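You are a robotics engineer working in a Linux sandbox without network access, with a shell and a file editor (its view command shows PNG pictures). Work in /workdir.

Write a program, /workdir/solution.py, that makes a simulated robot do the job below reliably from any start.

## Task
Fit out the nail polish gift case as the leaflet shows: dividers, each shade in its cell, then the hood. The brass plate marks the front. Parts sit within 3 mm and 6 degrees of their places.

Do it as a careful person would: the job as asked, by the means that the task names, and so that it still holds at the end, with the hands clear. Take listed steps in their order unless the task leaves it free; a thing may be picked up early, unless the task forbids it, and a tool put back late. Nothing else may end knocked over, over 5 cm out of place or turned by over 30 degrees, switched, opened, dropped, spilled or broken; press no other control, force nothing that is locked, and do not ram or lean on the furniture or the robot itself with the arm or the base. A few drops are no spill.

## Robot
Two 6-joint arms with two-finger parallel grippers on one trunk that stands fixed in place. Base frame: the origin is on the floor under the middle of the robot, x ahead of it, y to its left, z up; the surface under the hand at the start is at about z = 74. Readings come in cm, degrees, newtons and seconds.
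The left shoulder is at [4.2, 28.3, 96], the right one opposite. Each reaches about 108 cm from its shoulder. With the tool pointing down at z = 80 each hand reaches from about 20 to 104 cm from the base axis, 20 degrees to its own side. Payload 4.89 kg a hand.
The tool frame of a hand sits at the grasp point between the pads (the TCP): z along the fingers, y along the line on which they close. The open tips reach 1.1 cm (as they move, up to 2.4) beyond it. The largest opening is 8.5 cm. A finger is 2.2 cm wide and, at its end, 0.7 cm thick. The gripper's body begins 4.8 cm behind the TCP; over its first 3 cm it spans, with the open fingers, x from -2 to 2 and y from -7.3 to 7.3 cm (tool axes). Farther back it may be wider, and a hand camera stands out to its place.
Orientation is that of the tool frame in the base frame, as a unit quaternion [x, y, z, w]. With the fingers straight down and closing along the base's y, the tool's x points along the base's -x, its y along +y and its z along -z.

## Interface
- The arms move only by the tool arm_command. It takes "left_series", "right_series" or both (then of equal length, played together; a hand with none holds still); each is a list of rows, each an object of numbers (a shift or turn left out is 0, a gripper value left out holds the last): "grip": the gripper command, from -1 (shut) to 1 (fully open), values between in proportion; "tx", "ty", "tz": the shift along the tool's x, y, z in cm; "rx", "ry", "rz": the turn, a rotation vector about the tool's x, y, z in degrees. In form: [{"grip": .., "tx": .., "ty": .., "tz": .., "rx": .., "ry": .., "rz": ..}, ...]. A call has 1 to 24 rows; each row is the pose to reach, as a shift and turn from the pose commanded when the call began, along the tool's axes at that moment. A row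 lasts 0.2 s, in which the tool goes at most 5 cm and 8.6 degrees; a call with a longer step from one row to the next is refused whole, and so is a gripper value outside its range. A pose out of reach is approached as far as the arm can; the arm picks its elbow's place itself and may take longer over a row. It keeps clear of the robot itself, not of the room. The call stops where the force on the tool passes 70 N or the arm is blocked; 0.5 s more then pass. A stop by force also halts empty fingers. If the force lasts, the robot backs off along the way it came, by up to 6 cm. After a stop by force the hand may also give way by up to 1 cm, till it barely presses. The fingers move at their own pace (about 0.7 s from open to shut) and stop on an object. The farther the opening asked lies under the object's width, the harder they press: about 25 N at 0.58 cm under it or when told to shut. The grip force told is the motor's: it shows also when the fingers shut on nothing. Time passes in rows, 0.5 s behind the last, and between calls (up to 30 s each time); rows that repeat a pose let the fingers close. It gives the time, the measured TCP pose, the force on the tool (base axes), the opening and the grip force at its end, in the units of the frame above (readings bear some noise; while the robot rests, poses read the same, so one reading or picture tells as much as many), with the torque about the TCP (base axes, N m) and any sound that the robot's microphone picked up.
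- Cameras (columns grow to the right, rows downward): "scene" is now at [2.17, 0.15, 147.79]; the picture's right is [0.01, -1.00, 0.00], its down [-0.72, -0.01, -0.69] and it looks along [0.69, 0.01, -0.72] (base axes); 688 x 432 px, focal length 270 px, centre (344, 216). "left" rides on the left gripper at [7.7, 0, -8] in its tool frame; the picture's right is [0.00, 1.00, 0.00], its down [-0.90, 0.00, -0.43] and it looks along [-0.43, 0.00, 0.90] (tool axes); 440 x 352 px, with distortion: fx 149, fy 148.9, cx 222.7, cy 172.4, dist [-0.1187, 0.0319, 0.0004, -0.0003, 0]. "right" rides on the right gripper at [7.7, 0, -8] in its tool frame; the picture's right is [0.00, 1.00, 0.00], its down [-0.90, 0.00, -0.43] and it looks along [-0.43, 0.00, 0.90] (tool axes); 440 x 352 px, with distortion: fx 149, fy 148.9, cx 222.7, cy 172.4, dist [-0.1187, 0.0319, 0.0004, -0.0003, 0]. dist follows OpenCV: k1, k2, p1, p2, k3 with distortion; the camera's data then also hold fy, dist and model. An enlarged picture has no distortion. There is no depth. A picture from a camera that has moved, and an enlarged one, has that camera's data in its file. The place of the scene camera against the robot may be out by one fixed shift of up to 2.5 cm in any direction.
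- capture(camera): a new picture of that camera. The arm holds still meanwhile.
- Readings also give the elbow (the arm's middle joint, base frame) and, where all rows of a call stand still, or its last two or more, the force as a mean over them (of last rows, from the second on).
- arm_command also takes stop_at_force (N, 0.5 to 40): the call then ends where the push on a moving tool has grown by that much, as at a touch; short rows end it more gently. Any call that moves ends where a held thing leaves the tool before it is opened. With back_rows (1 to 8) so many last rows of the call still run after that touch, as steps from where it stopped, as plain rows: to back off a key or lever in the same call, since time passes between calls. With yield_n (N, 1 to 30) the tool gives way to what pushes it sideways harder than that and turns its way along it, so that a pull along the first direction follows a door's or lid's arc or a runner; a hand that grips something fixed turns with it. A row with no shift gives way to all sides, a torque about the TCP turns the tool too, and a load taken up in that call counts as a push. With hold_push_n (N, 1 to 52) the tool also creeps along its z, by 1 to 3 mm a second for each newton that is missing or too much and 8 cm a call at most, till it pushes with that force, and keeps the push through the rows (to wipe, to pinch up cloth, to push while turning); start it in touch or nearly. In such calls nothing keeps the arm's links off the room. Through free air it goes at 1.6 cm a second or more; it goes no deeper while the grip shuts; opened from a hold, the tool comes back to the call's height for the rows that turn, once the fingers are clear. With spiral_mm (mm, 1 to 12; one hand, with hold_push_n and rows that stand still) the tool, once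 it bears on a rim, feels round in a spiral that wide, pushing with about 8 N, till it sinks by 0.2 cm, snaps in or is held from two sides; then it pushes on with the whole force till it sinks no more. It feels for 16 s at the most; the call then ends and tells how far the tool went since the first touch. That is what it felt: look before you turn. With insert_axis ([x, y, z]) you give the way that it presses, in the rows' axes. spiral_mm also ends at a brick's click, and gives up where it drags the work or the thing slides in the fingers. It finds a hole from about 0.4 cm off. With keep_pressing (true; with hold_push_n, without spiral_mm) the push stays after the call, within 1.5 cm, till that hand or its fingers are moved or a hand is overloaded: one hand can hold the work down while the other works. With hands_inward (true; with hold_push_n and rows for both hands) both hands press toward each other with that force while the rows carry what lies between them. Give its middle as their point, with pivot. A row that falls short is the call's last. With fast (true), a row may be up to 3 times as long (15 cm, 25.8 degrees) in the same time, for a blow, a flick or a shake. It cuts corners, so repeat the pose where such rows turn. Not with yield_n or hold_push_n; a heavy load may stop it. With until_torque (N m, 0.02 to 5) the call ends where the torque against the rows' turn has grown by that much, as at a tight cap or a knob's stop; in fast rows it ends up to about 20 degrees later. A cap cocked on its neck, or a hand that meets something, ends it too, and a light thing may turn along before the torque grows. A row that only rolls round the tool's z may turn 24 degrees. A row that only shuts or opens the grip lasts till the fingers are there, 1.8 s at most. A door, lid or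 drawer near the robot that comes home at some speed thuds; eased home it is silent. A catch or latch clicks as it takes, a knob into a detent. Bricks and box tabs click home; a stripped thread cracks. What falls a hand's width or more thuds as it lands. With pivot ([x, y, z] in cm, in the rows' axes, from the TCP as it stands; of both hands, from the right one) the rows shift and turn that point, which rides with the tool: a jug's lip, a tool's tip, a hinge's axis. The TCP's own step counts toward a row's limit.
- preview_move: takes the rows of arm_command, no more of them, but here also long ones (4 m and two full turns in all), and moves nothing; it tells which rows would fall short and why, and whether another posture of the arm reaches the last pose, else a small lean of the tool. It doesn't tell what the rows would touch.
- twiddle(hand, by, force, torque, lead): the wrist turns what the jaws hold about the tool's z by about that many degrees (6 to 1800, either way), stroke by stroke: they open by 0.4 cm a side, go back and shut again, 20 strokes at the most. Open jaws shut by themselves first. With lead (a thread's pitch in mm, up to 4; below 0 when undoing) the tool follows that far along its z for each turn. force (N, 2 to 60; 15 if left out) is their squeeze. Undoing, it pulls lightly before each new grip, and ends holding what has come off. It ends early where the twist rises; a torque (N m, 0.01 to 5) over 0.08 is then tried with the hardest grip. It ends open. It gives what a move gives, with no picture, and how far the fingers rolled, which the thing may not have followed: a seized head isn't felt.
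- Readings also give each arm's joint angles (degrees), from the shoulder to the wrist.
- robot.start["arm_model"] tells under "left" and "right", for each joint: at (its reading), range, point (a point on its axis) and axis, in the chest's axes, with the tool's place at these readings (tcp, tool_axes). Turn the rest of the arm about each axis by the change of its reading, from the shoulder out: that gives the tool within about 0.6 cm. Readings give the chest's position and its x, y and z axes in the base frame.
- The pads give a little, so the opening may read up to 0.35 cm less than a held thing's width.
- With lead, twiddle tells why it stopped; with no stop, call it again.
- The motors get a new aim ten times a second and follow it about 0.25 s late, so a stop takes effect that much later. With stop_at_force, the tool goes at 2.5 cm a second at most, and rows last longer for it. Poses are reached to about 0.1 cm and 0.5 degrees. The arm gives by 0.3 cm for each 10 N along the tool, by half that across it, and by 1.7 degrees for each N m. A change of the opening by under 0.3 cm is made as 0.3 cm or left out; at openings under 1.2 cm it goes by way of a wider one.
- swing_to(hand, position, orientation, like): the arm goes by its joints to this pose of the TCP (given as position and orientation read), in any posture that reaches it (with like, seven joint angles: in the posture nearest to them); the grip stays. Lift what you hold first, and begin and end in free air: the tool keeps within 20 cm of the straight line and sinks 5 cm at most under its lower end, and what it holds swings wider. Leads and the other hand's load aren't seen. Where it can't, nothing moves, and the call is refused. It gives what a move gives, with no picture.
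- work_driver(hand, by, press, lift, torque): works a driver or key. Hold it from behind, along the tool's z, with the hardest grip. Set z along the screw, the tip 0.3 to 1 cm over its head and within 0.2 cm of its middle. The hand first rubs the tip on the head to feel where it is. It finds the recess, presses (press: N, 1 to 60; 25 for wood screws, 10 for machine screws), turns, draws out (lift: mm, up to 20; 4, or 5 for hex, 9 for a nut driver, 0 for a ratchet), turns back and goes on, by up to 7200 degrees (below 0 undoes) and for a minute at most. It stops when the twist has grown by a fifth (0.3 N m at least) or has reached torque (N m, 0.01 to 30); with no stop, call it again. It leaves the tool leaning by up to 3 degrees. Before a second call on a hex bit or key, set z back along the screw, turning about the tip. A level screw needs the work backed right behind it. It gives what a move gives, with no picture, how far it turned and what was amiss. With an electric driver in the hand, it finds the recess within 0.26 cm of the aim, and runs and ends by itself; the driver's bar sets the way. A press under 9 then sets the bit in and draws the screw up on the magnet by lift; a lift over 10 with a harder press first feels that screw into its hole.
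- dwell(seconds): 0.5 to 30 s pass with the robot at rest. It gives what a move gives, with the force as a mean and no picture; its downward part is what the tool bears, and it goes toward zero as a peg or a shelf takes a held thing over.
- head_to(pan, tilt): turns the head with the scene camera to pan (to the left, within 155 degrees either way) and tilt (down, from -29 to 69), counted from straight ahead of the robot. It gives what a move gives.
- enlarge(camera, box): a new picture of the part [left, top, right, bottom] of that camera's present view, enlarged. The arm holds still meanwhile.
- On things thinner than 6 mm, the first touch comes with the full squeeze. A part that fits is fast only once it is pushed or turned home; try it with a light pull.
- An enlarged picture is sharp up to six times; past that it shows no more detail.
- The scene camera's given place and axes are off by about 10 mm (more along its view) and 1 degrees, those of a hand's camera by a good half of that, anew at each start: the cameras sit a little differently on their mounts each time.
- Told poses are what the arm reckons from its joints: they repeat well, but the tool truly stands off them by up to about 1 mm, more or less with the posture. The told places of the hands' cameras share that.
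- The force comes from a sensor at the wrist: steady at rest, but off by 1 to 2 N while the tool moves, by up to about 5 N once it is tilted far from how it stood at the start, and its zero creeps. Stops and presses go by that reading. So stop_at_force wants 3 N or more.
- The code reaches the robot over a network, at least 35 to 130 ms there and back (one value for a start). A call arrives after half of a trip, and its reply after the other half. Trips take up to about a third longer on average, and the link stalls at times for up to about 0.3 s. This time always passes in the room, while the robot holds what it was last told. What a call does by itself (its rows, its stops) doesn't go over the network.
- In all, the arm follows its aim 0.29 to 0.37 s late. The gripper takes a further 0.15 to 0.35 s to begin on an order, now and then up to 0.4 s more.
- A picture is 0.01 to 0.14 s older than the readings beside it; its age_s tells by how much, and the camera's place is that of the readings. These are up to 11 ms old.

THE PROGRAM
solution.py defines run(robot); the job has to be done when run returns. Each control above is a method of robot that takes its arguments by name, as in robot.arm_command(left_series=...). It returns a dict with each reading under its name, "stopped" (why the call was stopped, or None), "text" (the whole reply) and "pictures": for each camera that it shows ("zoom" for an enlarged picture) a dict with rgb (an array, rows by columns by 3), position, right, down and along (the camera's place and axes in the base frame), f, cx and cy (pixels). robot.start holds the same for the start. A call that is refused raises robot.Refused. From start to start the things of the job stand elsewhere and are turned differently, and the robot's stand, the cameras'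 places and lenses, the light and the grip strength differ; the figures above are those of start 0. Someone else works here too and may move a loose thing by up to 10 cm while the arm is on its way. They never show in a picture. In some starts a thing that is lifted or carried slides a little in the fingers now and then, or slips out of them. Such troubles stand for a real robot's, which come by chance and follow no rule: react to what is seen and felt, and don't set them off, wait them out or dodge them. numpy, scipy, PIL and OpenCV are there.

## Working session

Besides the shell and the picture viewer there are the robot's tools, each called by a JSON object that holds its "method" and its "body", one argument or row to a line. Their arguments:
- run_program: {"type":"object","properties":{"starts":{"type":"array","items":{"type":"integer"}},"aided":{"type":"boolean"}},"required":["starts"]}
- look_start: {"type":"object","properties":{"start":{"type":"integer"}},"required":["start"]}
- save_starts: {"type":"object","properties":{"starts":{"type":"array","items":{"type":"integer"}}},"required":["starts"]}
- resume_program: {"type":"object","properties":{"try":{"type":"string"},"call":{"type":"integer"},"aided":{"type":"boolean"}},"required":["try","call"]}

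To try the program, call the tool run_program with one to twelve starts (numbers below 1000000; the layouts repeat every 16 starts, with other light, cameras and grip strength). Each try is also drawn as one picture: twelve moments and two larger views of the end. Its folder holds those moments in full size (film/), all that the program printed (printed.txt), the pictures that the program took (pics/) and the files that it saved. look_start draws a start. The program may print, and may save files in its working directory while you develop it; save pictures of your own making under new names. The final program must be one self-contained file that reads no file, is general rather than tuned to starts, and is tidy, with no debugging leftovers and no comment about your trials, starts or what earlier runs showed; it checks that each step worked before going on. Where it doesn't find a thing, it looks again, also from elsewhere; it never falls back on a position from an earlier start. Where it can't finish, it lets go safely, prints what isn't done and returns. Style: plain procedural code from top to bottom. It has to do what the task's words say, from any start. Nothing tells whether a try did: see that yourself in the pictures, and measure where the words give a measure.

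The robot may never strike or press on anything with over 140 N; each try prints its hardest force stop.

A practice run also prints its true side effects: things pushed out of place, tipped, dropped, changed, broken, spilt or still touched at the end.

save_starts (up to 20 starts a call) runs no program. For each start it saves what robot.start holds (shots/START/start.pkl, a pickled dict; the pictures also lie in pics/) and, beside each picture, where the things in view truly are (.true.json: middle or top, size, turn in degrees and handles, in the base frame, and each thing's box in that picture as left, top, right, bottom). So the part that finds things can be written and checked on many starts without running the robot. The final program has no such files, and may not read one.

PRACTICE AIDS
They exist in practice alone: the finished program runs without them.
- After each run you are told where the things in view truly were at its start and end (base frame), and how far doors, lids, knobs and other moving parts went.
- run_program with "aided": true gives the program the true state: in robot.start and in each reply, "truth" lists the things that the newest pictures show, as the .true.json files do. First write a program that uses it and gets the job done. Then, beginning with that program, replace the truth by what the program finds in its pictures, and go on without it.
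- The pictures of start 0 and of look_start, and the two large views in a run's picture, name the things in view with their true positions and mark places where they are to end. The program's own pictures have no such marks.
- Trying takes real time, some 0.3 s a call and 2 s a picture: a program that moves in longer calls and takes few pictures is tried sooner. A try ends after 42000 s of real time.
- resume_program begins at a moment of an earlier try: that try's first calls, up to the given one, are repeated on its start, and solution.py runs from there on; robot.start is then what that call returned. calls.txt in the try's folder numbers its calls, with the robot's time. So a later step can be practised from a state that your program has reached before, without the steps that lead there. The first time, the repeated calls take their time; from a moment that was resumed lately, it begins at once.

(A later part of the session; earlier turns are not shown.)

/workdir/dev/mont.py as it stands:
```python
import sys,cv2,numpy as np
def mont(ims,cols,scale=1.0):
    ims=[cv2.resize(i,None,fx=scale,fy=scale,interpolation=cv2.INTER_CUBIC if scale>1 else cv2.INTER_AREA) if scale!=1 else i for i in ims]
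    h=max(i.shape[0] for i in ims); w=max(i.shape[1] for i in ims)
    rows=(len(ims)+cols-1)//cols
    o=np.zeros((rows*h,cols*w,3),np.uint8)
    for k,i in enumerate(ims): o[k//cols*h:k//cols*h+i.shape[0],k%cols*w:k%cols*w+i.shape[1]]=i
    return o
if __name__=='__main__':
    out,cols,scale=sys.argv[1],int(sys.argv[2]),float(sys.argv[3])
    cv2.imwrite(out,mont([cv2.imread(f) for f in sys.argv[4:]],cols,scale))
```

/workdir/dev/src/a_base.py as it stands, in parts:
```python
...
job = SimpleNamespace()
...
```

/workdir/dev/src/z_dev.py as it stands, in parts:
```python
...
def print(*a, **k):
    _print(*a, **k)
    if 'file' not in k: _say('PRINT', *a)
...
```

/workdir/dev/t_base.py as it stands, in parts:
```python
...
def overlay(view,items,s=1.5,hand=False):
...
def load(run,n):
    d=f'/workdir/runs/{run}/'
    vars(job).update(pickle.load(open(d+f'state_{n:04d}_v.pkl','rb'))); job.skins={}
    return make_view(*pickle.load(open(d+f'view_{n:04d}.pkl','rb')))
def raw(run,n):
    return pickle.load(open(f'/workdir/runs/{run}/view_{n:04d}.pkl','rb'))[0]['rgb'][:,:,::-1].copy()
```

{"method": "run_program", "body": {
  "starts": [19,20,21,22,23,24,25,26,28,29,32,33],
  "aided": true
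}}

```text
start 19: the program ran to its end; ended at 178 s after 111 calls; force stops 0; side effects: none; picture: runs/013_start19/film.png
truly, at the start (base frame, cm): gift case middle [77.5, -15.5, 75.6], turned 172.0 degrees; pink divider middle [70.5, -32.0, 76.1], turned -90.0 degrees; pink divider middle [74.5, -32.0, 76.1], turned -90.0 degrees; cream divider middle [78.5, -32.0, 76.1], turned -90.0 degrees; cream divider middle [82.5, -32.0, 76.1], turned -90.0 degrees; red polish bottle middle [79.3, 0.8, 77.7], turned -103.0 degrees; orange polish bottle middle [67.9, 6.7, 77.7], turned 50.0 degrees; yellow polish bottle middle [74.7, 9.5, 77.7], turned 167.0 degrees; pink polish bottle middle [59.8, 7.0, 77.7], turned 144.0 degrees; white polish bottle middle [93.3, -23.8, 77.7], turned -118.0 degrees; green polish bottle middle [61.4, -12.8, 77.7], turned 150.0 degrees; purple polish bottle middle [67.6, 0.5, 77.7], turned -17.0 degrees; blue polish bottle middle [83.2, 17.2, 77.7], turned -129.0 degrees; teal polish bottle middle [102.1, 4.6, 77.7], turned -72.0 degrees; clear hood middle [84.6, -51.1, 78.4], turned -66.0 degrees
truly, at the end (base frame, cm): gift case middle [77.5, -15.5, 75.6], turned 172.0 degrees; pink divider middle [72.3, -31.5, 75.3], turned -90.0 degrees; pink divider middle [74.5, -32.0, 76.1], turned -90.0 degrees; cream divider middle [78.5, -32.0, 76.1], turned -90.0 degrees; cream divider middle [82.5, -32.0, 76.1], turned -90.0 degrees; red polish bottle middle [79.3, 0.8, 77.7], turned -103.0 degrees; orange polish bottle middle [67.9, 6.7, 77.7], turned 50.0 degrees; yellow polish bottle middle [74.7, 9.5, 77.7], turned 167.0 degrees; pink polish bottle middle [59.8, 7.0, 77.7], turned 144.0 degrees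; white polish bottle middle [93.3, -23.8, 77.7], turned -118.0 degrees; green polish bottle middle [61.4, -12.8, 77.7], turned 150.0 degrees; purple polish bottle middle [67.6, 0.5, 77.7], turned -17.0 degrees; blue polish bottle middle [83.2, 17.2, 77.7], turned -129.0 degrees; teal polish bottle middle [102.1, 4.6, 77.7], turned -72.0 degrees; clear hood middle [84.6, -51.1, 78.4], turned -66.0 degrees
back pink divider: the right hand was stopped: stopped in row 5 (right hand): the held thing left the tool; the commanded pose is now the measured one
back pink divider: it is not where it was
back pink divider: it is not where it was
back pink divider: it is not where it was
back pink divider: it is not where it was
back pink divider: it is not where it was
back pink divider: no hand can take it from where it is
back pink divider: no hand can take it from where it is
back pink divider: no hand can take it from where it is
back pink divider: no hand can take it from where it is
Not done: back pink divider, front pink divider, left cream divider, right cream divider, yellow polish, orange polish, red polish, green polish, white polish, pink polish, teal polish, blue polish, purple polish, hood

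start 20: the program ran to its end; ended at 726 s after 382 calls; force stops 0; side effects: none; picture: runs/013_start20/film.png
truly, at the start (base frame, cm): gift case middle [78.7, -4.0, 75.6], turned 77.0 degrees; pink divider middle [75.5, -22.0, 76.1], turned -90.0 degrees; pink divider middle [79.5, -22.0, 76.1], turned -90.0 degrees; cream divider middle [83.5, -22.0, 76.1], turned -90.0 degrees; cream divider middle [87.5, -22.0, 76.1], turned -90.0 degrees; red polish bottle middle [58.7, 2.9, 77.7], turned -15.0 degrees; orange polish bottle middle [97.5, -10.3, 77.7], turned 140.0 degrees; yellow polish bottle middle [55.6, -12.1, 77.7], turned -161.0 degrees; pink polish bottle middle [95.4, 23.8, 77.7], turned 58.0 degrees; white polish bottle middle [82.7, 10.9, 77.7], turned -50.0 degrees; green polish bottle middle [73.5, 9.9, 77.7], turned -138.0 degrees; purple polish bottle middle [80.1, 30.8, 77.7], turned 35.0 degrees; blue polish bottle middle [94.1, -25.1, 77.7], turned 15.0 degrees; teal polish bottle middle [80.0, 23.9, 77.7], turned -54.0 degrees; clear hood middle [74.7, -43.0, 78.4], turned 139.0 degrees
truly, at the end (base frame, cm): gift case middle [78.7, -3.9, 75.6], turned 77.0 degrees; pink divider middle [76.9, -3.5, 76.1], turned -103.0 degrees; pink divider middle [80.4, -4.4, 76.1], turned -103.0 degrees; cream divider middle [79.1, -2.2, 76.1], turned -13.0 degrees; cream divider middle [78.2, -5.7, 76.1], turned -13.0 degrees; red polish bottle middle [74.3, -6.7, 78.3], turned -13.0 degrees; orange polish bottle middle [75.1, -3.1, 78.3], turned 76.0 degrees; yellow polish bottle middle [76.0, 0.4, 78.3], turned 167.0 degrees; pink polish bottle middle [77.9, -7.5, 78.3], turned -12.0 degrees; white polish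 bottle middle [78.7, -4.0, 78.3], turned -13.0 degrees; green polish bottle middle [79.5, -0.4, 78.3], turned -104.0 degrees; purple polish bottle middle [81.4, -8.4, 78.3], turned 77.0 degrees; blue polish bottle middle [82.2, -4.7, 78.3], turned -14.0 degrees; teal polish bottle middle [83.1, -1.3, 78.3], turned -10.0 degrees; clear hood middle [78.7, -3.9, 80.6], turned 167.0 degrees
pink polish: the left hand was stopped: stopped in row 7 (left hand): the held thing left the tool; the commanded pose is now the measured one
The gift case is fitted out.

start 21: the program ran to its end; ended at 702 s after 389 calls; force stops 0; side effects: none; picture: runs/013_start21/film.png
truly, at the start (base frame, cm): gift case middle [70.2, -13.5, 75.6], turned 168.0 degrees; pink divider middle [80.5, -32.0, 76.1], turned -90.0 degrees; pink divider middle [84.5, -32.0, 76.1], turned -90.0 degrees; cream divider middle [88.5, -32.0, 76.1], turned -90.0 degrees; cream divider middle [92.5, -32.0, 76.1], turned -90.0 degrees; red polish bottle middle [94.7, 8.5, 77.7], turned -3.0 degrees; orange polish bottle middle [77.9, 19.4, 77.7], turned -155.0 degrees; yellow polish bottle middle [98.1, 2.3, 77.7], turned -120.0 degrees; pink polish bottle middle [91.1, -7.7, 77.7], turned 71.0 degrees; white polish bottle middle [86.9, 2.0, 77.7], turned 4.0 degrees; green polish bottle middle [82.5, -9.2, 77.7], turned 178.0 degrees; purple polish bottle middle [92.9, -14.9, 77.7], turned 157.0 degrees; blue polish bottle middle [87.2, 16.3, 77.7], turned -119.0 degrees; teal polish bottle middle [93.1, 16.8, 77.7], turned 150.0 degrees; clear hood middle [66.6, -38.5, 78.4], turned -161.0 degrees
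truly, at the end (base frame, cm): gift case middle [70.2, -13.6, 75.6], turned 168.0 degrees; pink divider middle [69.8, -15.4, 76.1], turned -12.0 degrees; pink divider middle [70.6, -11.8, 76.1], turned -12.0 degrees; cream divider middle [68.4, -13.2, 76.1], turned -102.0 degrees; cream divider middle [72.0, -13.9, 76.1], turned -102.0 degrees; red polish bottle middle [72.9, -17.9, 78.3], turned -13.0 degrees; orange polish bottle middle [69.3, -17.2, 78.3], turned 168.0 degrees; yellow polish bottle middle [65.8, -16.3, 78.3], turned 165.0 degrees; pink polish bottle middle [73.7, -14.4, 78.3], turned 77.0 degrees; white polish bottle middle [70.1, -13.6, 78.3], turned -13.0 degrees; green polish bottle middle [66.6, -12.7, 78.3], turned 169.0 degrees; purple polish bottle middle [74.6, -10.8, 78.3], turned 167.0 degrees; blue polish bottle middle [70.9, -10.1, 78.3], turned -102.0 degrees; teal polish bottle middle [67.5, -9.3, 78.3], turned 78.0 degrees; clear hood middle [70.1, -13.6, 80.6], turned 168.0 degrees
back pink divider: the right hand was stopped: stopped in row 5 (right hand): the held thing left the tool; the commanded pose is now the measured one
red polish: it has to be taken anew to reach its seat
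The gift case is fitted out.

start 22: the program ran to its end; ended at 667 s after 373 calls; force stops 0; side effects: none; picture: runs/013_start22/film.png
truly, at the start (base frame, cm): gift case middle [83.6, -8.5, 75.6], turned -11.0 degrees; pink divider middle [80.5, -27.0, 76.1], turned -90.0 degrees; pink divider middle [84.5, -27.0, 76.1], turned -90.0 degrees; cream divider middle [88.5, -27.0, 76.1], turned -90.0 degrees; cream divider middle [92.5, -27.0, 76.1], turned -90.0 degrees; red polish bottle middle [58.8, 12.0, 77.7], turned 121.0 degrees; orange polish bottle middle [71.5, 17.9, 77.7], turned 77.0 degrees; yellow polish bottle middle [74.0, -26.5, 77.7], turned -138.0 degrees; pink polish bottle middle [65.2, 5.8, 77.7], turned 115.0 degrees; white polish bottle middle [90.9, 15.9, 77.7], turned -58.0 degrees; green polish bottle middle [97.4, 11.3, 77.7], turned 14.0 degrees; purple polish bottle middle [99.6, -8.6, 77.7], turned -1.0 degrees; blue polish bottle middle [69.6, -8.3, 77.7], turned -161.0 degrees; teal polish bottle middle [82.7, 4.2, 77.7], turned -2.0 degrees; clear hood middle [78.5, -51.8, 78.4], turned 140.0 degrees
truly, at the end (base frame, cm): gift case middle [83.6, -8.5, 75.6], turned -11.0 degrees; pink divider middle [83.3, -10.3, 76.1], turned 170.0 degrees; pink divider middle [83.9, -6.7, 76.1], turned -11.0 degrees; cream divider middle [85.4, -8.8, 76.1], turned -101.0 degrees; cream divider middle [81.8, -8.2, 76.1], turned -101.0 degrees; red polish bottle middle [80.6, -4.2, 78.3], turned 168.0 degrees; orange polish bottle middle [84.2, -4.8, 78.3], turned 79.0 degrees; yellow polish bottle middle [87.8, -5.6, 78.3], turned 169.0 degrees; pink polish bottle middle [80.0, -7.9, 78.3], turned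 79.0 degrees; white polish bottle middle [83.5, -8.6, 78.3], turned -101.0 degrees; green polish bottle middle [87.2, -9.2, 78.3], turned -12.0 degrees; purple polish bottle middle [79.3, -11.4, 78.3], turned -11.0 degrees; blue polish bottle middle [83.0, -12.1, 78.3], turned 169.0 degrees; teal polish bottle middle [86.4, -12.8, 78.3], turned -12.0 degrees; clear hood middle [83.7, -8.5, 80.6], turned 169.0 degrees
The gift case is fitted out.

start 23: the program ran to its end; ended at 666 s after 353 calls; force stops 0; side effects: none; picture: runs/013_start23/film.png
truly, at the start (base frame, cm): gift case middle [68.8, -5.7, 75.6], turned 119.0 degrees; pink divider middle [80.5, -22.0, 76.1], turned -90.0 degrees; pink divider middle [84.5, -22.0, 76.1], turned -90.0 degrees; cream divider middle [88.5, -22.0, 76.1], turned -90.0 degrees; cream divider middle [92.5, -22.0, 76.1], turned -90.0 degrees; red polish bottle middle [101.8, 8.7, 77.7], turned 84.0 degrees; orange polish bottle middle [74.5, 24.1, 77.7], turned 66.0 degrees; yellow polish bottle middle [91.2, 12.7, 77.7], turned -157.0 degrees; pink polish bottle middle [81.2, 20.0, 77.7], turned 20.0 degrees; white polish bottle middle [94.9, 24.0, 77.7], turned 125.0 degrees; green polish bottle middle [92.2, -6.0, 77.7], turned 92.0 degrees; purple polish bottle middle [85.5, 31.2, 77.7], turned -146.0 degrees; blue polish bottle middle [89.1, 2.0, 77.7], turned 32.0 degrees; teal polish bottle middle [98.3, -4.9, 77.7], turned -90.0 degrees; clear hood middle [94.5, -38.1, 78.4], turned 109.0 degrees
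truly, at the end (base frame, cm): gift case middle [68.8, -5.7, 75.6], turned 119.0 degrees; pink divider middle [67.2, -6.6, 76.1], turned -61.0 degrees; pink divider middle [70.4, -4.8, 76.1], turned -61.0 degrees; cream divider middle [68.0, -4.1, 76.1], turned -151.0 degrees; cream divider middle [69.7, -7.3, 76.1], turned 29.0 degrees; red polish bottle middle [67.4, -10.7, 78.3], turned 119.0 degrees; orange polish bottle middle [65.7, -7.5, 78.3], turned 29.0 degrees; yellow polish bottle middle [63.8, -4.4, 78.3], turned -150.0 degrees; pink polish bottle middle [70.7, -8.9, 78.3], turned 30.0 degrees; white polish bottle middle [68.8, -5.7, 78.3], turned 120.0 degrees; green polish bottle middle [67.1, -2.5, 78.3], turned 120.0 degrees; purple polish bottle middle [73.7, -7.1, 78.3], turned -146.0 degrees; blue polish bottle middle [72.0, -4.0, 78.3], turned 30.0 degrees; teal polish bottle middle [70.3, -0.7, 78.3], turned -151.0 degrees; clear hood middle [68.8, -5.8, 80.6], turned 120.0 degrees
The gift case is fitted out.

start 24: the program ran to its end; ended at 657 s after 360 calls; force stops 0; side effects: none; picture: runs/013_start24/film.png
truly, at the start (base frame, cm): gift case middle [80.4, 0.6, 75.6], turned -90.0 degrees; pink divider middle [75.5, -17.0, 76.1], turned -90.0 degrees; pink divider middle [79.5, -17.0, 76.1], turned -90.0 degrees; cream divider middle [83.5, -17.0, 76.1], turned -90.0 degrees; cream divider middle [87.5, -17.0, 76.1], turned -90.0 degrees; red polish bottle middle [82.0, 18.8, 77.7], turned 120.0 degrees; orange polish bottle middle [78.4, 27.0, 77.7], turned -168.0 degrees; yellow polish bottle middle [97.6, 1.2, 77.7], turned 101.0 degrees; pink polish bottle middle [62.7, 4.1, 77.7], turned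 -32.0 degrees; white polish bottle middle [96.7, 16.7, 77.7], turned -154.0 degrees; green polish bottle middle [89.7, 18.1, 77.7], turned 146.0 degrees; purple polish bottle middle [91.4, 2.9, 77.7], turned 121.0 degrees; blue polish bottle middle [74.4, 19.2, 77.7], turned -70.0 degrees; teal polish bottle middle [68.7, -7.1, 77.7], turned -50.0 degrees; clear hood middle [94.9, -38.8, 78.4], turned 147.0 degrees
truly, at the end (base frame, cm): gift case middle [80.5, 0.6, 75.6], turned -90.0 degrees; pink divider middle [78.7, 0.6, 76.1], turned -90.0 degrees; pink divider middle [82.3, 0.6, 76.1], turned -90.0 degrees; cream divider middle [80.5, -1.2, 76.1], turned 0.0 degrees; cream divider middle [80.5, 2.4, 76.1], turned -180.0 degrees; red polish bottle middle [84.0, 4.1, 78.3], turned 89.0 degrees; orange polish bottle middle [84.0, 0.6, 78.3], turned -179.0 degrees; yellow polish bottle middle [84.1, -3.1, 78.3], turned 90.0 degrees; pink polish bottle middle [80.5, 4.2, 78.3], turned 0.0 degrees; white polish bottle middle [80.4, 0.6, 78.3], turned -180.0 degrees; green polish bottle middle [80.4, -3.1, 78.3], turned -180.0 degrees; purple polish bottle middle [76.8, 4.2, 78.3], turned 91.0 degrees; blue polish bottle middle [76.8, 0.6, 78.3], turned -91.0 degrees; teal polish bottle middle [76.8, -3.0, 78.3], turned -89.0 degrees; clear hood middle [80.5, 0.6, 80.6], turned -180.0 degrees
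The gift case is fitted out.

start 25: the program ran to its end; ended at 632 s after 349 calls; force stops 0; side effects: none; picture: runs/013_start25/film.png
truly, at the start (base frame, cm): gift case middle [52.8, -28.2, 75.6], turned 100.0 degrees; pink divider middle [65.5, -32.0, 76.1], turned -90.0 degrees; pink divider middle [69.5, -32.0, 76.1], turned -90.0 degrees; cream divider middle [73.5, -32.0, 76.1], turned -90.0 degrees; cream divider middle [77.5, -32.0, 76.1], turned -90.0 degrees; red polish bottle middle [62.2, 9.8, 77.7], turned -103.0 degrees; orange polish bottle middle [75.1, 16.7, 77.7], turned -178.0 degrees; yellow polish bottle middle [68.1, 18.6, 77.7], turned 126.0 degrees; pink polish bottle middle [57.2, -8.0, 77.7], turned -20.0 degrees; white polish bottle middle [85.8, 1.9, 77.7], turned 75.0 degrees; green polish bottle middle [84.9, -30.2, 77.7], turned 37.0 degrees; purple polish bottle middle [71.5, -3.1, 77.7], turned 68.0 degrees; blue polish bottle middle [75.7, -11.5, 77.7], turned 43.0 degrees; teal polish bottle middle [64.3, -6.7, 77.7], turned -110.0 degrees; clear hood middle [78.2, -51.0, 78.4], turned -98.0 degrees
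truly, at the end (base frame, cm): gift case middle [52.7, -28.2, 75.6], turned 100.0 degrees; pink divider middle [50.9, -28.5, 76.1], turned -80.0 degrees; pink divider middle [54.4, -27.9, 76.1], turned -79.0 degrees; cream divider middle [53.0, -30.0, 76.1], turned 10.0 degrees; cream divider middle [52.3, -26.4, 76.1], turned -170.0 degrees; red polish bottle middle [49.7, -32.4, 78.3], turned -82.0 degrees; orange polish bottle middle [49.0, -28.8, 78.3], turned -168.0 degrees; yellow polish bottle middle [48.4, -25.3, 78.3], turned 100.0 degrees; pink polish bottle middle [53.3, -31.9, 78.3], turned 11.0 degrees; white polish bottle middle [52.6, -28.1, 78.3], turned 100.0 degrees; green polish bottle middle [51.9, -24.6, 78.3], turned 11.0 degrees; purple polish bottle middle [56.9, -31.1, 78.3], turned 100.0 degrees; blue polish bottle middle [56.2, -27.5, 78.3], turned 12.0 degrees; teal polish bottle middle [55.5, -23.9, 78.3], turned -80.0 degrees; clear hood middle [52.7, -28.2, 80.6], turned -80.0 degrees
The gift case is fitted out.

start 26: the program ran to its end; ended at 715 s after 382 calls; force stops 0; side effects: none; picture: runs/013_start26/film.png
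truly, at the start (base frame, cm): gift case middle [74.7, -5.7, 75.6], turned 84.0 degrees; pink divider middle [80.5, -22.0, 76.1], turned -90.0 degrees; pink divider middle [84.5, -22.0, 76.1], turned -90.0 degrees; cream divider middle [88.5, -22.0, 76.1], turned -90.0 degrees; cream divider middle [92.5, -22.0, 76.1], turned -90.0 degrees; red polish bottle middle [88.4, -4.2, 77.7], turned 24.0 degrees; orange polish bottle middle [80.0, 17.8, 77.7], turned -46.0 degrees; yellow polish bottle middle [88.4, 12.4, 77.7], turned -61.0 degrees; pink polish bottle middle [106.3, 14.6, 77.7], turned 46.0 degrees; white polish bottle middle [77.8, 8.7, 77.7], turned 120.0 degrees; green polish bottle middle [94.3, -9.7, 77.7], turned 62.0 degrees; purple polish bottle middle [70.2, 15.6, 77.7], turned -87.0 degrees; blue polish bottle middle [94.2, 6.5, 77.7], turned -28.0 degrees; teal polish bottle middle [62.7, 19.6, 77.7], turned 162.0 degrees; clear hood middle [83.2, -50.5, 78.4], turned 171.0 degrees
truly, at the end (base frame, cm): gift case middle [74.7, -5.7, 75.6], turned 84.0 degrees; pink divider middle [72.9, -5.6, 76.1], turned -96.0 degrees; pink divider middle [76.5, -5.9, 76.1], turned -96.0 degrees; cream divider middle [74.9, -3.9, 76.1], turned -6.0 degrees; cream divider middle [74.5, -7.5, 76.1], turned -6.0 degrees; red polish bottle middle [70.7, -8.9, 78.3], turned 84.0 degrees; orange polish bottle middle [71.1, -5.4, 78.3], turned -9.0 degrees; yellow polish bottle middle [71.4, -1.8, 78.3], turned -95.0 degrees; pink polish bottle middle [74.3, -9.4, 78.3], turned -5.0 degrees; white polish bottle middle [74.6, -5.8, 78.3], turned 85.0 degrees; green polish bottle middle [75.1, -2.1, 78.3], turned 84.0 degrees; purple polish bottle middle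 [77.8, -9.7, 78.3], turned -97.0 degrees; blue polish bottle middle [78.2, -6.0, 78.3], turned -93.0 degrees; teal polish bottle middle [78.7, -2.5, 78.3], turned 175.0 degrees; clear hood middle [74.7, -5.7, 80.6], turned 175.0 degrees
pink polish: it has to be taken anew to reach its seat
The gift case is fitted out.

start 28: the program ran to its end; ended at 378 s after 228 calls; force stops 0; side effects: none; picture: runs/013_start28/film.png
truly, at the start (base frame, cm): gift case middle [68.8, -13.0, 75.6], turned -42.0 degrees; pink divider middle [80.5, -32.0, 76.1], turned -90.0 degrees; pink divider middle [84.5, -32.0, 76.1], turned -90.0 degrees; cream divider middle [88.5, -32.0, 76.1], turned -90.0 degrees; cream divider middle [92.5, -32.0, 76.1], turned -90.0 degrees; red polish bottle middle [96.4, -9.1, 77.7], turned 115.0 degrees; orange polish bottle middle [80.2, 13.8, 77.7], turned -121.0 degrees; yellow polish bottle middle [96.9, -18.5, 77.7], turned -113.0 degrees; pink polish bottle middle [91.0, 9.5, 77.7], turned 158.0 degrees; white polish bottle middle [87.5, -3.4, 77.7], turned -24.0 degrees; green polish bottle middle [73.9, -28.5, 77.7], turned 25.0 degrees; purple polish bottle middle [103.6, 2.4, 77.7], turned 99.0 degrees; blue polish bottle middle [83.6, -21.5, 77.7], turned -102.0 degrees; teal polish bottle middle [85.3, 19.5, 77.7], turned -100.0 degrees; clear hood middle [85.7, -49.4, 78.4], turned -52.0 degrees
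truly, at the end (base frame, cm): gift case middle [68.8, -12.8, 75.6], turned -42.0 degrees; pink divider middle [67.6, -14.1, 76.1], turned -42.0 degrees; pink divider middle [70.0, -11.4, 76.1], turned -42.0 degrees; cream divider middle [70.2, -13.9, 76.1], turned -132.0 degrees; cream divider middle [67.5, -11.5, 76.1], turned -132.0 degrees; red polish bottle middle [96.4, -9.1, 77.7], turned 115.0 degrees; orange polish bottle middle [81.6, 7.3, 75.9], turned -168.0 degrees; yellow polish bottle middle [74.0, -12.5, 78.3], turned -132.0 degrees; pink polish bottle middle [91.0, 9.5, 77.7], turned 158.0 degrees; white polish bottle middle [87.5, -3.4, 77.7], turned -24.0 degrees; green polish bottle middle [73.9, -28.5, 77.7], turned 25.0 degrees; purple polish bottle middle [103.6, 2.4, 77.7], turned 99.0 degrees; blue polish bottle middle [83.6, -21.5, 77.7], turned -102.0 degrees; teal polish bottle middle [85.3, 19.5, 77.7], turned -100.0 degrees; clear hood middle [85.7, -49.4, 78.4], turned -52.0 degrees
orange polish: the left hand was stopped: stopped in row 6 (left hand): the held thing left the tool; the commanded pose is now the measured one
orange polish: it is not where it was
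orange polish: it is not where it was
orange polish: it is not where it was
orange polish: it is not where it was
orange polish: no hand can take it from where it is
orange polish: no hand can take it from where it is
orange polish: no hand can take it from where it is
orange polish: no hand can take it from where it is
orange polish: no hand can take it from where it is
Not done: orange polish, red polish, green polish, white polish, pink polish, teal polish, blue polish, purple polish, hood

start 29: the program ran to its end; ended at 464 s after 278 calls; force stops 0; side effects: none; picture: runs/013_start29/film.png
truly, at the start (base frame, cm): gift case middle [91.6, -10.1, 75.6], turned -12.0 degrees; pink divider middle [75.5, -27.0, 76.1], turned -90.0 degrees; pink divider middle [79.5, -27.0, 76.1], turned -90.0 degrees; cream divider middle [83.5, -27.0, 76.1], turned -90.0 degrees; cream divider middle [87.5, -27.0, 76.1], turned -90.0 degrees; red polish bottle middle [63.5, -11.6, 77.7], turned 28.0 degrees; orange polish bottle middle [86.2, 9.0, 77.7], turned 0.0 degrees; yellow polish bottle middle [91.6, 13.5, 77.7], turned -77.0 degrees; pink polish bottle middle [94.4, 3.3, 77.7], turned -169.0 degrees; white polish bottle middle [59.2, -0.8, 77.7], turned -32.0 degrees; green polish bottle middle [75.4, 10.7, 77.7], turned -24.0 degrees; purple polish bottle middle [77.9, -1.3, 77.7], turned -27.0 degrees; blue polish bottle middle [94.3, -21.7, 77.7], turned -97.0 degrees; teal polish bottle middle [73.9, -14.8, 77.7], turned 66.0 degrees; clear hood middle [68.3, -53.3, 78.4], turned 117.0 degrees
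truly, at the end (base frame, cm): gift case middle [91.5, -10.1, 75.6], turned -12.0 degrees; pink divider middle [91.9, -8.2, 76.1], turned -12.0 degrees; pink divider middle [91.1, -11.8, 76.1], turned -12.0 degrees; cream divider middle [93.3, -10.4, 76.1], turned -102.0 degrees; cream divider middle [89.7, -9.7, 76.1], turned -103.0 degrees; red polish bottle middle [63.5, -11.6, 77.7], turned 28.0 degrees; orange polish bottle middle [86.2, 9.0, 77.7], turned 0.0 degrees; yellow polish bottle middle [68.1, -5.0, 77.7], turned 0.0 degrees; pink polish bottle middle [94.4, 3.3, 77.7], turned -169.0 degrees; white polish bottle middle [59.2, -0.8, 77.7], turned -32.0 degrees; green polish bottle middle [75.4, 10.7, 77.7], turned -24.0 degrees; purple polish bottle middle [77.9, -1.3, 77.7], turned -27.0 degrees; blue polish bottle middle [94.3, -21.7, 77.7], turned -97.0 degrees; teal polish bottle middle [73.9, -14.8, 77.7], turned 66.0 degrees; clear hood middle [68.3, -53.3, 78.4], turned 117.0 degrees
yellow polish: the case has moved
yellow polish: the case has moved
yellow polish: the case has moved
yellow polish: the case has moved
yellow polish: the case has moved
yellow polish: the case has moved
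yellow polish: the case has moved
yellow polish: the case has moved
yellow polish: the case has moved
yellow polish: the case has moved
Not done: yellow polish, orange polish, red polish, green polish, white polish, pink polish, teal polish, blue polish, purple polish, hood

start 32: the program ran to its end; ended at 750 s after 428 calls; force stops 0; side effects: none; picture: runs/013_start32/film.png
truly, at the start (base frame, cm): gift case middle [63.4, 1.9, 75.6], turned 87.0 degrees; pink divider middle [70.5, -17.0, 76.1], turned -90.0 degrees; pink divider middle [74.5, -17.0, 76.1], turned -90.0 degrees; cream divider middle [78.5, -17.0, 76.1], turned -90.0 degrees; cream divider middle [82.5, -17.0, 76.1], turned -90.0 degrees; red polish bottle middle [84.6, 29.0, 77.7], turned 91.0 degrees; orange polish bottle middle [84.8, -6.5, 77.7], turned 173.0 degrees; yellow polish bottle middle [55.5, -15.3, 77.7], turned -153.0 degrees; pink polish bottle middle [60.2, 28.7, 77.7], turned -23.0 degrees; white polish bottle middle [72.6, 38.8, 77.7], turned -17.0 degrees; green polish bottle middle [76.0, 7.2, 77.7], turned 124.0 degrees; purple polish bottle middle [92.2, 11.1, 77.7], turned -153.0 degrees; blue polish bottle middle [82.5, 21.2, 77.7], turned 107.0 degrees; teal polish bottle middle [63.7, 16.8, 77.7], turned 32.0 degrees; clear hood middle [81.4, -37.3, 78.4], turned -133.0 degrees
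truly, at the end (base frame, cm): gift case middle [63.5, 1.9, 75.6], turned 87.0 degrees; pink divider middle [61.7, 1.9, 76.1], turned -93.0 degrees; pink divider middle [65.4, 1.8, 76.1], turned -93.0 degrees; cream divider middle [63.7, 3.7, 76.1], turned -3.0 degrees; cream divider middle [63.5, 0.0, 76.1], turned -3.0 degrees; red polish bottle middle [59.7, -1.7, 78.3], turned 87.0 degrees; orange polish bottle middle [59.9, 2.0, 78.3], turned 177.0 degrees; yellow polish bottle middle [60.0, 5.7, 78.3], turned 177.0 degrees; pink polish bottle middle [63.4, -1.7, 78.3], turned -3.0 degrees; white polish bottle middle [63.5, 1.9, 78.3], turned -1.0 degrees; green polish bottle middle [63.7, 5.5, 78.3], turned 88.0 degrees; purple polish bottle middle [66.9, -1.9, 78.3], turned -92.0 degrees; blue polish bottle middle [67.1, 1.8, 78.3], turned -2.0 degrees; teal polish bottle middle [67.3, 5.4, 78.3], turned 87.0 degrees; clear hood middle [63.5, 1.9, 80.6], turned -93.0 degrees
left cream divider: the right hand was stopped: stopped in row 5 (right hand): the held thing left the tool; the commanded pose is now the measured one
teal polish: the left hand was stopped: stopped in row 6 (left hand): the held thing left the tool; the commanded pose is now the measured one
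The gift case is fitted out.

start 33: the program ran to its end; ended at 786 s after 445 calls; force stops 0; side effects: none; picture: runs/013_start33/film.png
truly, at the start (base frame, cm): gift case middle [74.3, -0.2, 75.6], turned -94.0 degrees; pink divider middle [70.5, -17.0, 76.1], turned -90.0 degrees; pink divider middle [74.5, -17.0, 76.1], turned -90.0 degrees; cream divider middle [78.5, -17.0, 76.1], turned -90.0 degrees; cream divider middle [82.5, -17.0, 76.1], turned -90.0 degrees; red polish bottle middle [85.8, 7.5, 77.7], turned 175.0 degrees; orange polish bottle middle [91.1, -10.4, 77.7], turned 32.0 degrees; yellow polish bottle middle [61.7, -10.2, 77.7], turned 51.0 degrees; pink polish bottle middle [68.9, 16.8, 77.7], turned -3.0 degrees; white polish bottle middle [77.9, 23.3, 77.7], turned -97.0 degrees; green polish bottle middle [61.1, 21.2, 77.7], turned -117.0 degrees; purple polish bottle middle [81.7, 32.0, 77.7], turned 147.0 degrees; blue polish bottle middle [83.8, 38.4, 77.7], turned 26.0 degrees; teal polish bottle middle [74.7, 30.1, 77.7], turned -174.0 degrees; clear hood middle [62.3, -31.5, 78.4], turned -84.0 degrees
truly, at the end (base frame, cm): gift case middle [74.3, -0.2, 75.6], turned -94.0 degrees; pink divider middle [76.1, -0.3, 76.1], turned -94.0 degrees; pink divider middle [72.5, -0.1, 76.1], turned -94.0 degrees; cream divider middle [74.1, -2.0, 76.1], turned -4.0 degrees; cream divider middle [74.4, 1.6, 76.1], turned -3.0 degrees; red polish bottle middle [78.2, 3.2, 78.3], turned 177.0 degrees; orange polish bottle middle [77.9, -0.4, 78.3], turned -9.0 degrees; yellow polish bottle middle [77.7, -4.1, 78.3], turned 86.0 degrees; pink polish bottle middle [74.5, 3.3, 78.3], turned -4.0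 degrees; white polish bottle middle [74.2, -0.3, 78.3], turned -94.0 degrees; green polish bottle middle [74.0, -3.9, 78.3], turned -95.0 degrees; purple polish bottle middle [70.9, 3.6, 78.3], turned 172.0 degrees; blue polish bottle middle [70.5, 0.0, 78.3], turned -4.0 degrees; teal polish bottle middle [70.3, -3.7, 78.3], turned 176.0 degrees; clear hood middle [46.8, -14.2, 78.4], turned -96.0 degrees
hood: the right hand was stopped: stopped in row 10 (right hand): the held thing left the tool; the commanded pose is now the measured one
hood: it is not where it was
hood: it is not where it was
hood: it is not where it was
hood: it is not where it was
hood: the fingers did not shut on it
hood: it is not where it was
hood: it is not where it was
hood: it has moved
hood: it is not where it was
Not done: hood
```

```bash
cd /workdir/runs; awk '/BEGIN hood/{f=1} f' 013_start33/dev.txt | grep -v "w0.7\|TRUE moved .*\(divider\|bottle\)\|refine"| cut -c1-170 | head -70
```

```text
[331 t614] BEGIN hood
[331 t614]   plan hood right [ 62.6  -31.6   83.57] yaw -45.00 tilt 0.00 cost 0.66
[335 t624]   sight right hood True [ 62.36 -31.48  74.07] yaw 5.58 tilt 0.02
[335 t624]   plan hood right [ 62.35 -31.48  83.6 ] yaw -39.42 tilt 0.02 cost 0.09
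[337 t627]   sight right case True [74.29 -0.21 74.03] yaw -93.67 tilt 0.09
[340 t633]   sight right hood True [ 62.35 -31.49  74.08] yaw 5.61 tilt 0.04
[344 t640]   closed 2.16 38.9 [0.5, 0.1, -1.9]
[345 t640]    STOP arm_command stopped in row 10 (right hand): the held thing left the tool; the commanded pose is now the measured [[0.3, -0.2, 0.0]]
[345 t640]    TEXT heard: thud
[345 t643] PRINT hood: the right hand was stopped: stopped in row 10 (right hand): the held thing left the tool; the commanded pose is now the measured one
[345 t643] BEGIN hood
[347 t647]    TRUE moved clear hood [ 46.8 -14.2  78.4] -96.0 160 from [ 62.3 -31.5  78.4]
[349 t647]      scan hood brass v347 0.26 [ 74.9  -10.9   74.04] yaw -0.00 tilt 0.00
[349 t647]      scan hood brass v348 0.35 [60.6  -1.2  74.04] yaw -0.00 tilt 0.00
[349 t647]      scan hood brass v349 0.31 [61.2  -0.7  74.04] yaw -0.00 tilt 0.00
[349 t647]   plan hood left [60.6  -1.2  83.57] yaw 45.00 tilt 0.00 cost 0.66
[352 t654]      scan hood brass v352 0.24 [64.2  -2.4  74.04] yaw -0.00 tilt 0.00
[353 t654]      scan hood brass v353 0.25 [ 66.2  -16.2   74.04] yaw -0.00 tilt 0.00
[354 t654]      scan hood brass v354 0.19 [ 70.2  -17.    74.04] yaw -0.00 tilt 0.00
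[354 t654]   sight left hood False [60.6  -1.2  74.04] yaw -0.00 tilt 0.00
[354 t654] PRINT hood: it is not where it was
[354 t654] BEGIN hood
[358 t661]      scan hood brass v356 0.25 [ 74.71 -10.97  74.04] yaw -0.00 tilt 0.00
[358 t661]      scan hood brass v357 0.29 [ 75.   -19.6   74.04] yaw -0.00 tilt 0.00
[358 t661]      scan hood brass v358 0.30 [61.13  1.2  74.04] yaw -0.00 tilt 0.00
[358 t661]   plan hood left [61.13  1.2  83.57] yaw 15.00 tilt 0.00 cost 0.83
[360 t667]      scan hood brass v360 0.29 [63.53  0.4  74.04] yaw -0.00 tilt 0.00
[361 t667]      scan hood brass v361 0.24 [65.63 -9.2  74.04] yaw -0.00 tilt 0.00
[362 t667]      scan hood brass v362 0.25 [65.23 -8.8  74.04] yaw -0.00 tilt 0.00
[362 t667]   sight left hood False [61.13  1.2  74.04] yaw -0.00 tilt 0.00
[362 t667] PRINT hood: it is not where it was
[362 t667] BEGIN hood
[366 t674]      scan hood brass v364 0.26 [ 75.   -10.8   74.04] yaw -0.00 tilt 0.00
[366 t674]      scan hood brass v365 0.29 [ 74.6  -10.8   74.04] yaw -0.00 tilt 0.00
[366 t674]      scan hood brass v366 0.26 [ 74.2  -10.8   74.04] yaw -0.00 tilt 0.00
[368 t677]      scan hood brass v368 0.31 [ 66.07 -25.87  74.04] yaw -0.00 tilt 0.00
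[368 t677]   plan hood right [ 66.07 -25.87  83.57] yaw -0.00 tilt 0.00 cost 0.05
[371 t682]      scan hood brass v371 0.22 [ 66.87 -23.07  74.04] yaw -0.00 tilt 0.00
[372 t682]      scan hood brass v372 0.29 [ 74.47 -23.27  74.04] yaw -0.00 tilt 0.00
[373 t682]      scan hood brass v373 0.27 [ 74.33 -23.    74.04] yaw -0.00 tilt 0.00
[373 t682]   sight right hood False [ 66.07 -25.87  74.04] yaw -0.00 tilt 0.00
[373 t682] PRINT hood: it is not where it was
[373 t682] BEGIN hood
[377 t687]      scan hood brass v375 0.26 [ 75.   -20.    74.04] yaw -0.00 tilt 0.00
[377 t687]      scan hood brass v376 0.29 [ 75.   -19.6   74.04] yaw -0.00 tilt 0.00
[377 t687]      scan hood brass v377 0.25 [ 63.8  -10.8   74.04] yaw -0.00 tilt 0.00
[379 t690]      scan hood brass v379 0.30 [74.2  -9.8  74.04] yaw -0.00 tilt 0.00
[381 t693]      scan hood brass v381 0.41 [ 79.8  -24.2   74.04] yaw -0.00 tilt 0.00
[381 t693]   plan hood right [ 79.8  -24.2   83.57] yaw 30.00 tilt 0.00 cost 0.21
[383 t695]      scan hood brass v383 0.28 [ 79.4  -23.8   74.04] yaw -0.00 tilt 0.00
[384 t695]      scan hood brass v384 0.32 [ 79.4  -23.4   74.04] yaw -0.00 tilt 0.00
[385 t695]      scan hood brass v385 0.30 [ 79.8  -23.8   74.04] yaw -0.00 tilt 0.00
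[385 t695]   sight right hood False [ 79.8  -24.2   74.04] yaw -0.00 tilt 0.00
[385 t695] PRINT hood: it is not where it was
[385 t695] BEGIN hood
[389 t701]      scan hood brass v387 0.26 [ 74.8  -11.2   74.04] yaw -0.00 tilt 0.00
[389 t701]      scan hood brass v388 0.29 [ 75.   -19.6   74.04] yaw -0.00 tilt 0.00
[389 t701]      scan hood brass v389 0.26 [ 64.2  -10.8   74.04] yaw -0.00 tilt 0.00
[391 t704]      scan hood brass v391 0.29 [74.33 -9.73 74.04] yaw -0.00 tilt 0.00
[393 t707]      scan hood brass v393 0.32 [ 80.2  -18.    74.04] yaw -0.00 tilt 0.00
[393 t707]   plan hood right [ 80.2  -18.    83.57] yaw 60.00 tilt 0.00 cost 0.46
[395 t710]      scan hood brass v395 0.25 [ 81.   -22.    74.04] yaw -0.00 tilt 0.00
[396 t710]      scan hood brass v396 0.30 [ 80.8  -17.    74.04] yaw -0.00 tilt 0.00
[397 t710]      scan hood brass v397 0.25 [ 81.2  -21.4   74.04] yaw -0.00 tilt 0.00
[397 t710]   sight right hood True [ 80.87 -16.91  74.04] yaw 0.24 tilt 0.01
[397 t710]   plan hood right [ 80.87 -16.91  83.57] yaw 60.24 tilt 0.01 cost 0.02
[399 t714]   sight right case True [74.32 -0.22 74.03] yaw -93.66 tilt 0.09
[402 t719]      scan hood brass v402 0.26 [ 81.27 -21.31  74.04] yaw -0.00 tilt 0.00
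[402 t719]   sight right hood True [ 80.63 -16.9   74.04] yaw -1.79 tilt 0.01
[406 t727] PRINT hood: the fingers did not shut on it
```

```bash
cd /workdir/runs; awk '/BEGIN orange/{f=1} f' 013_start28/dev.txt | grep -v "w0.7\|TRUE moved .*\(divider\)"| cut -c1-150 | head -40; echo; awk '/BEGIN yellow/{f=1} f' 013_start29/dev.txt | grep -v "w0.7\|TRUE moved .*\(divider\)"| cut -c1-150 | head -36
```

```text
[173 t298] BEGIN orange polish
[173 t298]   plan orange polish left [80.4  14.   81.35] yaw 45.00 tilt 0.00 cost 0.85
[177 t308]      refine orange polish v177 w0.5 share 0.65 [80.2  13.81 74.05] yaw -29.45 tilt 0.01 shift [-0.2  -0.19  0.  ] -29.45
[177 t308]      scan bottle orange v177 0.62 [80.4  14.   74.05] yaw -0.00 tilt 0.00
[177 t308]   sight left orange polish True [80.2  13.81 74.05] yaw -29.42 tilt 0.01
[177 t308]   plan orange polish left [80.2  13.81 81.35] yaw 45.58 tilt 0.01 cost 0.07
[179 t311]      refine orange polish v179 w0.5 share 0.66 [80.19 13.83 74.05] yaw -30.32 tilt 0.01 shift [-0.    0.01 -0.  ] -0.9
[179 t311]      scan bottle orange v179 0.77 [80.4  14.01 74.05] yaw -0.00 tilt 0.00
[179 t311]   sight left orange polish True [80.19 13.83 74.05] yaw -30.32 tilt 0.01
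[183 t316]    STOP arm_command stopped in row 6 (left hand): the held thing left the tool; the commanded pose is now the measured o [[-0.4, -0.1, -0.6
[183 t318] PRINT orange polish: the left hand was stopped: stopped in row 6 (left hand): the held thing left the tool; the commanded pose is now the m
[183 t318] BEGIN orange polish
[185 t322]    TRUE moved orange polish bottle [81.6  7.3 75.9] -168.0 90 from [80.2 13.8 77.7]
[187 t322]      scan bottle orange v186 0.17 [81.9   9.1  74.05] yaw -0.00 tilt 0.00
[187 t322]      scan bottle orange v187 0.17 [81.9   9.1  74.05] yaw -0.00 tilt 0.00
[187 t322]      scan fallen bottle orange v186 0.85 [79.62 10.98 75.55] yaw 108.00 tilt 90.00
[187 t322]      scan fallen bottle orange v187 0.86 [79.62 10.98 75.55] yaw 108.00 tilt 90.00
[187 t322]   plan orange polish right [81.71  4.56 77.07] yaw -72.00 tilt 35.00 cost 2.14
[191 t330]      refine orange polish v191 w0.5 share 0.15 [80.39 10.75 75.56] yaw 113.07 tilt 90.00 shift [ 0.77 -0.23  0.  ] 5.07
[191 t330]      scan bottle orange v191 0.20 [81.25  9.27 74.05] yaw -0.00 tilt 0.00
[191 t330]      scan fallen bottle orange v191 0.83 [81.21 11.03 75.55] yaw 96.00 tilt 90.00
[191 t330]      refine orange polish v191 w1.0 share 0.26 [81.36 10.93 75.55] yaw 98.38 tilt 90.00 shift [ 0.15 -0.1  -0.  ] 2.38
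[192 t330]      scan bottle orange v192 0.20 [81.17  9.43 74.05] yaw -0.00 tilt 0.00
[192 t330]      scan fallen bottle orange v192 0.74 [80.24 10.76 75.55] yaw 108.00 tilt 90.00
[193 t330]      refine orange polish v193 w0.5 share 0.25 [80.49 10.73 75.55] yaw 106.33 tilt 90.00 shift [ 0.25 -0.03 -0.  ] -1.67
[193 t330]      scan bottle orange v193 0.20 [81.47  9.25 74.05] yaw -0.00 tilt 0.00
[193 t330]      scan fallen bottle orange v193 0.90 [80.55 10.83 75.55] yaw 108.00 tilt 90.00
[193 t330]      refine orange polish v193 w1.0 share 0.38 [80.72 10.8  75.56] yaw 104.10 tilt 90.00 shift [ 0.18 -0.03  0.01] -3.9
[193 t330]   sight right orange polish False [79.62 10.98 75.55] yaw 108.00 tilt 90.00
[193 t330] PRINT orange polish: it is not where it was
[193 t330] BEGIN orange polish
[198 t336]      scan bottle orange v197 0.17 [81.9   9.1  74.05] yaw -0.00 tilt 0.00
[198 t336]      scan bottle orange v198 0.17 [81.9   9.1  74.05] yaw -0.00 tilt 0.00
[198 t336]      scan fallen bottle orange v197 0.75 [79.62 10.58 75.55] yaw 108.00 tilt 90.00
[198 t336]      scan fallen bottle orange v198 0.69 [79.22 10.58 75.55] yaw 108.00 tilt 90.00
[198 t336]   plan orange polish right [81.71  4.16 77.07] yaw -72.00 tilt 35.00 cost 3.14
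[201 t345]      refine orange polish v201 w0.5 share 0.12 [79.27 10.41 75.55] yaw 109.57 tilt 90.00 shift [-0.35 -0.17 -0.  ] 1.57
[201 t345]      scan bottle orange v201 0.20 [81.36  9.13 74.05] yaw -0.00 tilt 0.00
[201 t345]      scan fallen bottle orange v201 0.88 [80.72 10.65 75.55] yaw 108.00 tilt 90.00
[201 t345]      refine orange polish v201 w1.0 share 0.27 [81.37 10.98 75.55] yaw 98.46 tilt 90.00 shift [0.64 0.32 0.  ] -9.54

[144 t252] BEGIN yellow polish
[144 t252]   plan yellow polish right [91.69 13.49 81.49] yaw -135.00 tilt 34.00 cost 3.97
[147 t256]      refine yellow polish v147 w0.5 share 1.00 [91.58 13.43 74.01] yaw 13.54 tilt 0.02 shift [-0.62 -0.57  0.02] 13.54
[147 t256]   sight right yellow polish True [91.58 13.43 74.01] yaw 13.54 tilt 0.02
[147 t256]   plan yellow polish right [91.21 12.81 81.51] yaw -121.46 tilt 33.99 cost 3.87
[149 t258]      refine yellow polish v149 w0.5 share 1.00 [91.62 13.47 74.02] yaw 13.53 tilt 0.03 shift [0.04 0.04 0.01] -0.02
[149 t258]   sight right yellow polish True [91.62 13.47 74.02] yaw 13.53 tilt 0.03
[153 t265]   closed 1.52 36.7 [1.1, -0.9, -4.5]
[155 t268]    TRUE held yellow polish bottle true-est [-0.06 -0.06 -0.  ] dyaw 0.4 tilt 1
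[155 t268]      refine case v155 w0.5 share 0.97 [ 91.46 -10.12  74.09] yaw -12.37 tilt 0.05 shift [-0.04 -0.06  0.05] -0.02
[155 t268]   sight right case True [ 91.46 -10.12  74.09] yaw -12.37 tilt 0.05
[155 t268]   REL bottle right tool-frame 0.13 0.02 0.087 tilt 34
[158 t272]    TRUE held yellow polish bottle true-est [-0.08 -0.03  0.03] dyaw 0.3 tilt 0
[158 t272]      refine case v158 w0.5 share 0.29 [ 91.51 -10.12  74.09] yaw -12.28 tilt 0.05 shift [0.05 0.01 0.  ] 0.09
[158 t272]      scan case wood v158 0.26 [92.06 -8.53 73.99] yaw 80.00 tilt 0.00
[158 t272]      refine case v158 w1.0 share 0.18 [91.57 -9.89 73.99] yaw 77.77 tilt 0.00 shift [-0.49 -1.36  0.  ] -2.23
[159 t272]    TRUE held yellow polish bottle true-est [-0.08 -0.03  0.03] dyaw 0.3 tilt 0
[159 t272]      scan case wood v159 0.27 [ 91.46 -10.12  73.99] yaw 80.00 tilt 0.00
[160 t272]    TRUE held yellow polish bottle true-est [-0.08 -0.03  0.03] dyaw 0.3 tilt 0
[160 t272]      refine case v160 w0.5 share 0.31 [ 91.52 -10.1   73.97] yaw 77.63 tilt 0.00 shift [ 0.06  0.03 -0.02] -2.37
[160 t272]      scan case wood v160 0.25 [92.06 -8.52 73.99] yaw 80.00 tilt 0.00
[160 t272]      refine case v160 w1.0 share 0.16 [91.57 -9.91 73.98] yaw 77.67 tilt 0.00 shift [-0.5  -1.39 -0.01] -2.33
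[160 t272]   sight right case False [ 91.46 -10.12  74.09] yaw -12.37 tilt 0.05
[163 t279]    TRUE held yellow polish bottle true-est [ 0.05 -0.    0.01] dyaw -0.5 tilt 34
[164 t279]    TRUE held yellow polish bottle true-est [ 0.05 -0.    0.01] dyaw -0.5 tilt 34
[165 t279]    TRUE held yellow polish bottle true-est [ 0.05 -0.    0.01] dyaw -0.5 tilt 34
[165 t279]      scan case wood v163 0.63 [ 90.5  -10.    73.99] yaw 80.00 tilt 0.00
[165 t279]      scan case wood v164 0.80 [ 90.5  -10.    73.99] yaw 80.00 tilt 0.00
[165 t279]      scan case wood v165 0.79 [ 90.   -10.    73.99] yaw 80.00 tilt 0.00
[165 t279] PRINT yellow polish: the case has moved
[165 t279] BEGIN yellow polish
[168 t287]    TRUE held yellow polish bottle true-est [-0.01  0.04 -0.  ] dyaw -0.2 tilt 0
[168 t287]      refine case v168 w0.5 share 0.59 [90.74 -9.95 74.02] yaw -12.24 tilt 0.00 shift [0.24 0.05 0.03] -2.24
[168 t287]      scan case wood v168 0.39 [ 92.1  -10.4   73.99] yaw 72.00 tilt 0.00
[168 t287]      refine case v168 w1.0 share 0.90 [ 91.46 -10.11  74.05] yaw 77.65 tilt 0.02 shift [-0.64  0.29  0.06] 5.65
[168 t287]   sight right case True [ 91.46 -10.11  74.05] yaw -12.35 tilt 0.02
```

```bash
cd /workdir/dev; python3 - <<'E'
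from t_base import *
ims=[raw('013_start33',348),raw('013_start28',193),raw('013_start29',158)]
v=load('013_start29',158); ims.append(overlay(v,[(job.case,job.case.T)],1.5,True))
import os
L=[l for l in open('/workdir/runs/013_start19/dev.txt') if 'refine' in l and 'divider' in l]
print(''.join(l[:140]+'\n' for l in L[:8]))
n=int(L[2][1:].split()[0]); ims.append(raw('013_start19',n))
ims.append(cv2.imread(sorted(glob.glob('/workdir/runs/013_start33/film/*'))[-1]))
cv2.imwrite('/tmp/m.png',np.vstack([np.hstack([cv2.resize(i,(600,450)) for i in ims[k:k+3]]) for k in (0,3)]))
E
grep -E "TRUE moved|STOP|closed" ../runs/013_start19/dev.txt | head -5 | cut -c1-150; ls ../runs/013_start33/film
```

```text
[57 t97]      refine back pink divider v57 w0.5 share 0.98 [ 70.53 -32.    74.64] yaw 90.03 tilt 0.00 shift [ 0.17 -0.07  0.  ] 2.03

[57 t97]      refine back pink divider v57 w0.5 share 0.98 [ 70.53 -31.99  74.65] yaw 90.03 tilt 0.00 shift [-0.    0.01  0.  ] 0.0

[57 t97]      refine back pink divider v57 w0.5 share 0.90 [ 70.53 -32.74  74.64] yaw 90.03 tilt 0.00 shift [0.   0.06 0.  ] -0.0

[57 t97]      refine back pink divider v57 w0.5 share 0.90 [ 70.53 -31.2   74.65] yaw 90.04 tilt 0.00 shift [0. 0. 0.] 0.0

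[57 t97]      refine back pink divider v57 w0.5 share 0.83 [ 70.53 -33.49  74.64] yaw 90.03 tilt 0.00 shift [-0.    0.11  0.  ] -0.0

[57 t97]      refine back pink divider v57 w0.5 share 0.83 [ 70.53 -30.4   74.65] yaw 90.04 tilt 0.00 shift [0. 0. 0.] 0.01

[59 t100]      refine back pink divider v59 w0.5 share 1.00 [ 70.52 -31.95  74.65] yaw 90.02 tilt 0.00 shift [-0.01  0.04  0.01] -0.01

[59 t100]      refine back pink divider v59 w0.5 share 1.00 [ 70.52 -31.95  74.66] yaw 90.02 tilt 0.01 shift [ 0.   -0.    0.01] 0.0


[2 t1]    TRUE moved pink divider [ 74.5 -32.   76.1] -90.0 0 from [ 70.5 -32.   76.1]
[2 t1]    TRUE moved cream divider [ 82.5 -32.   76.1] -90.0 0 from [ 78.5 -32.   76.1]
[63 t105]    STOP arm_command stopped in row 5 (right hand): the held thing left the tool; the commanded pose is now the measured  [[-0.3, 0.5, -0.5]]
[65 t110]    TRUE moved pink divider [ 72.3 -31.5  75.3] -90.0 110 from [ 74.5 -32.   76.1]
00_0s.png
01_31s.png
02_58s.png
03_98s.png
04_137s.png
05_196s.png
06_244s.png
07_336s.png
08_466s.png
09_613s.png
10_682s.png
11_786s.png
```

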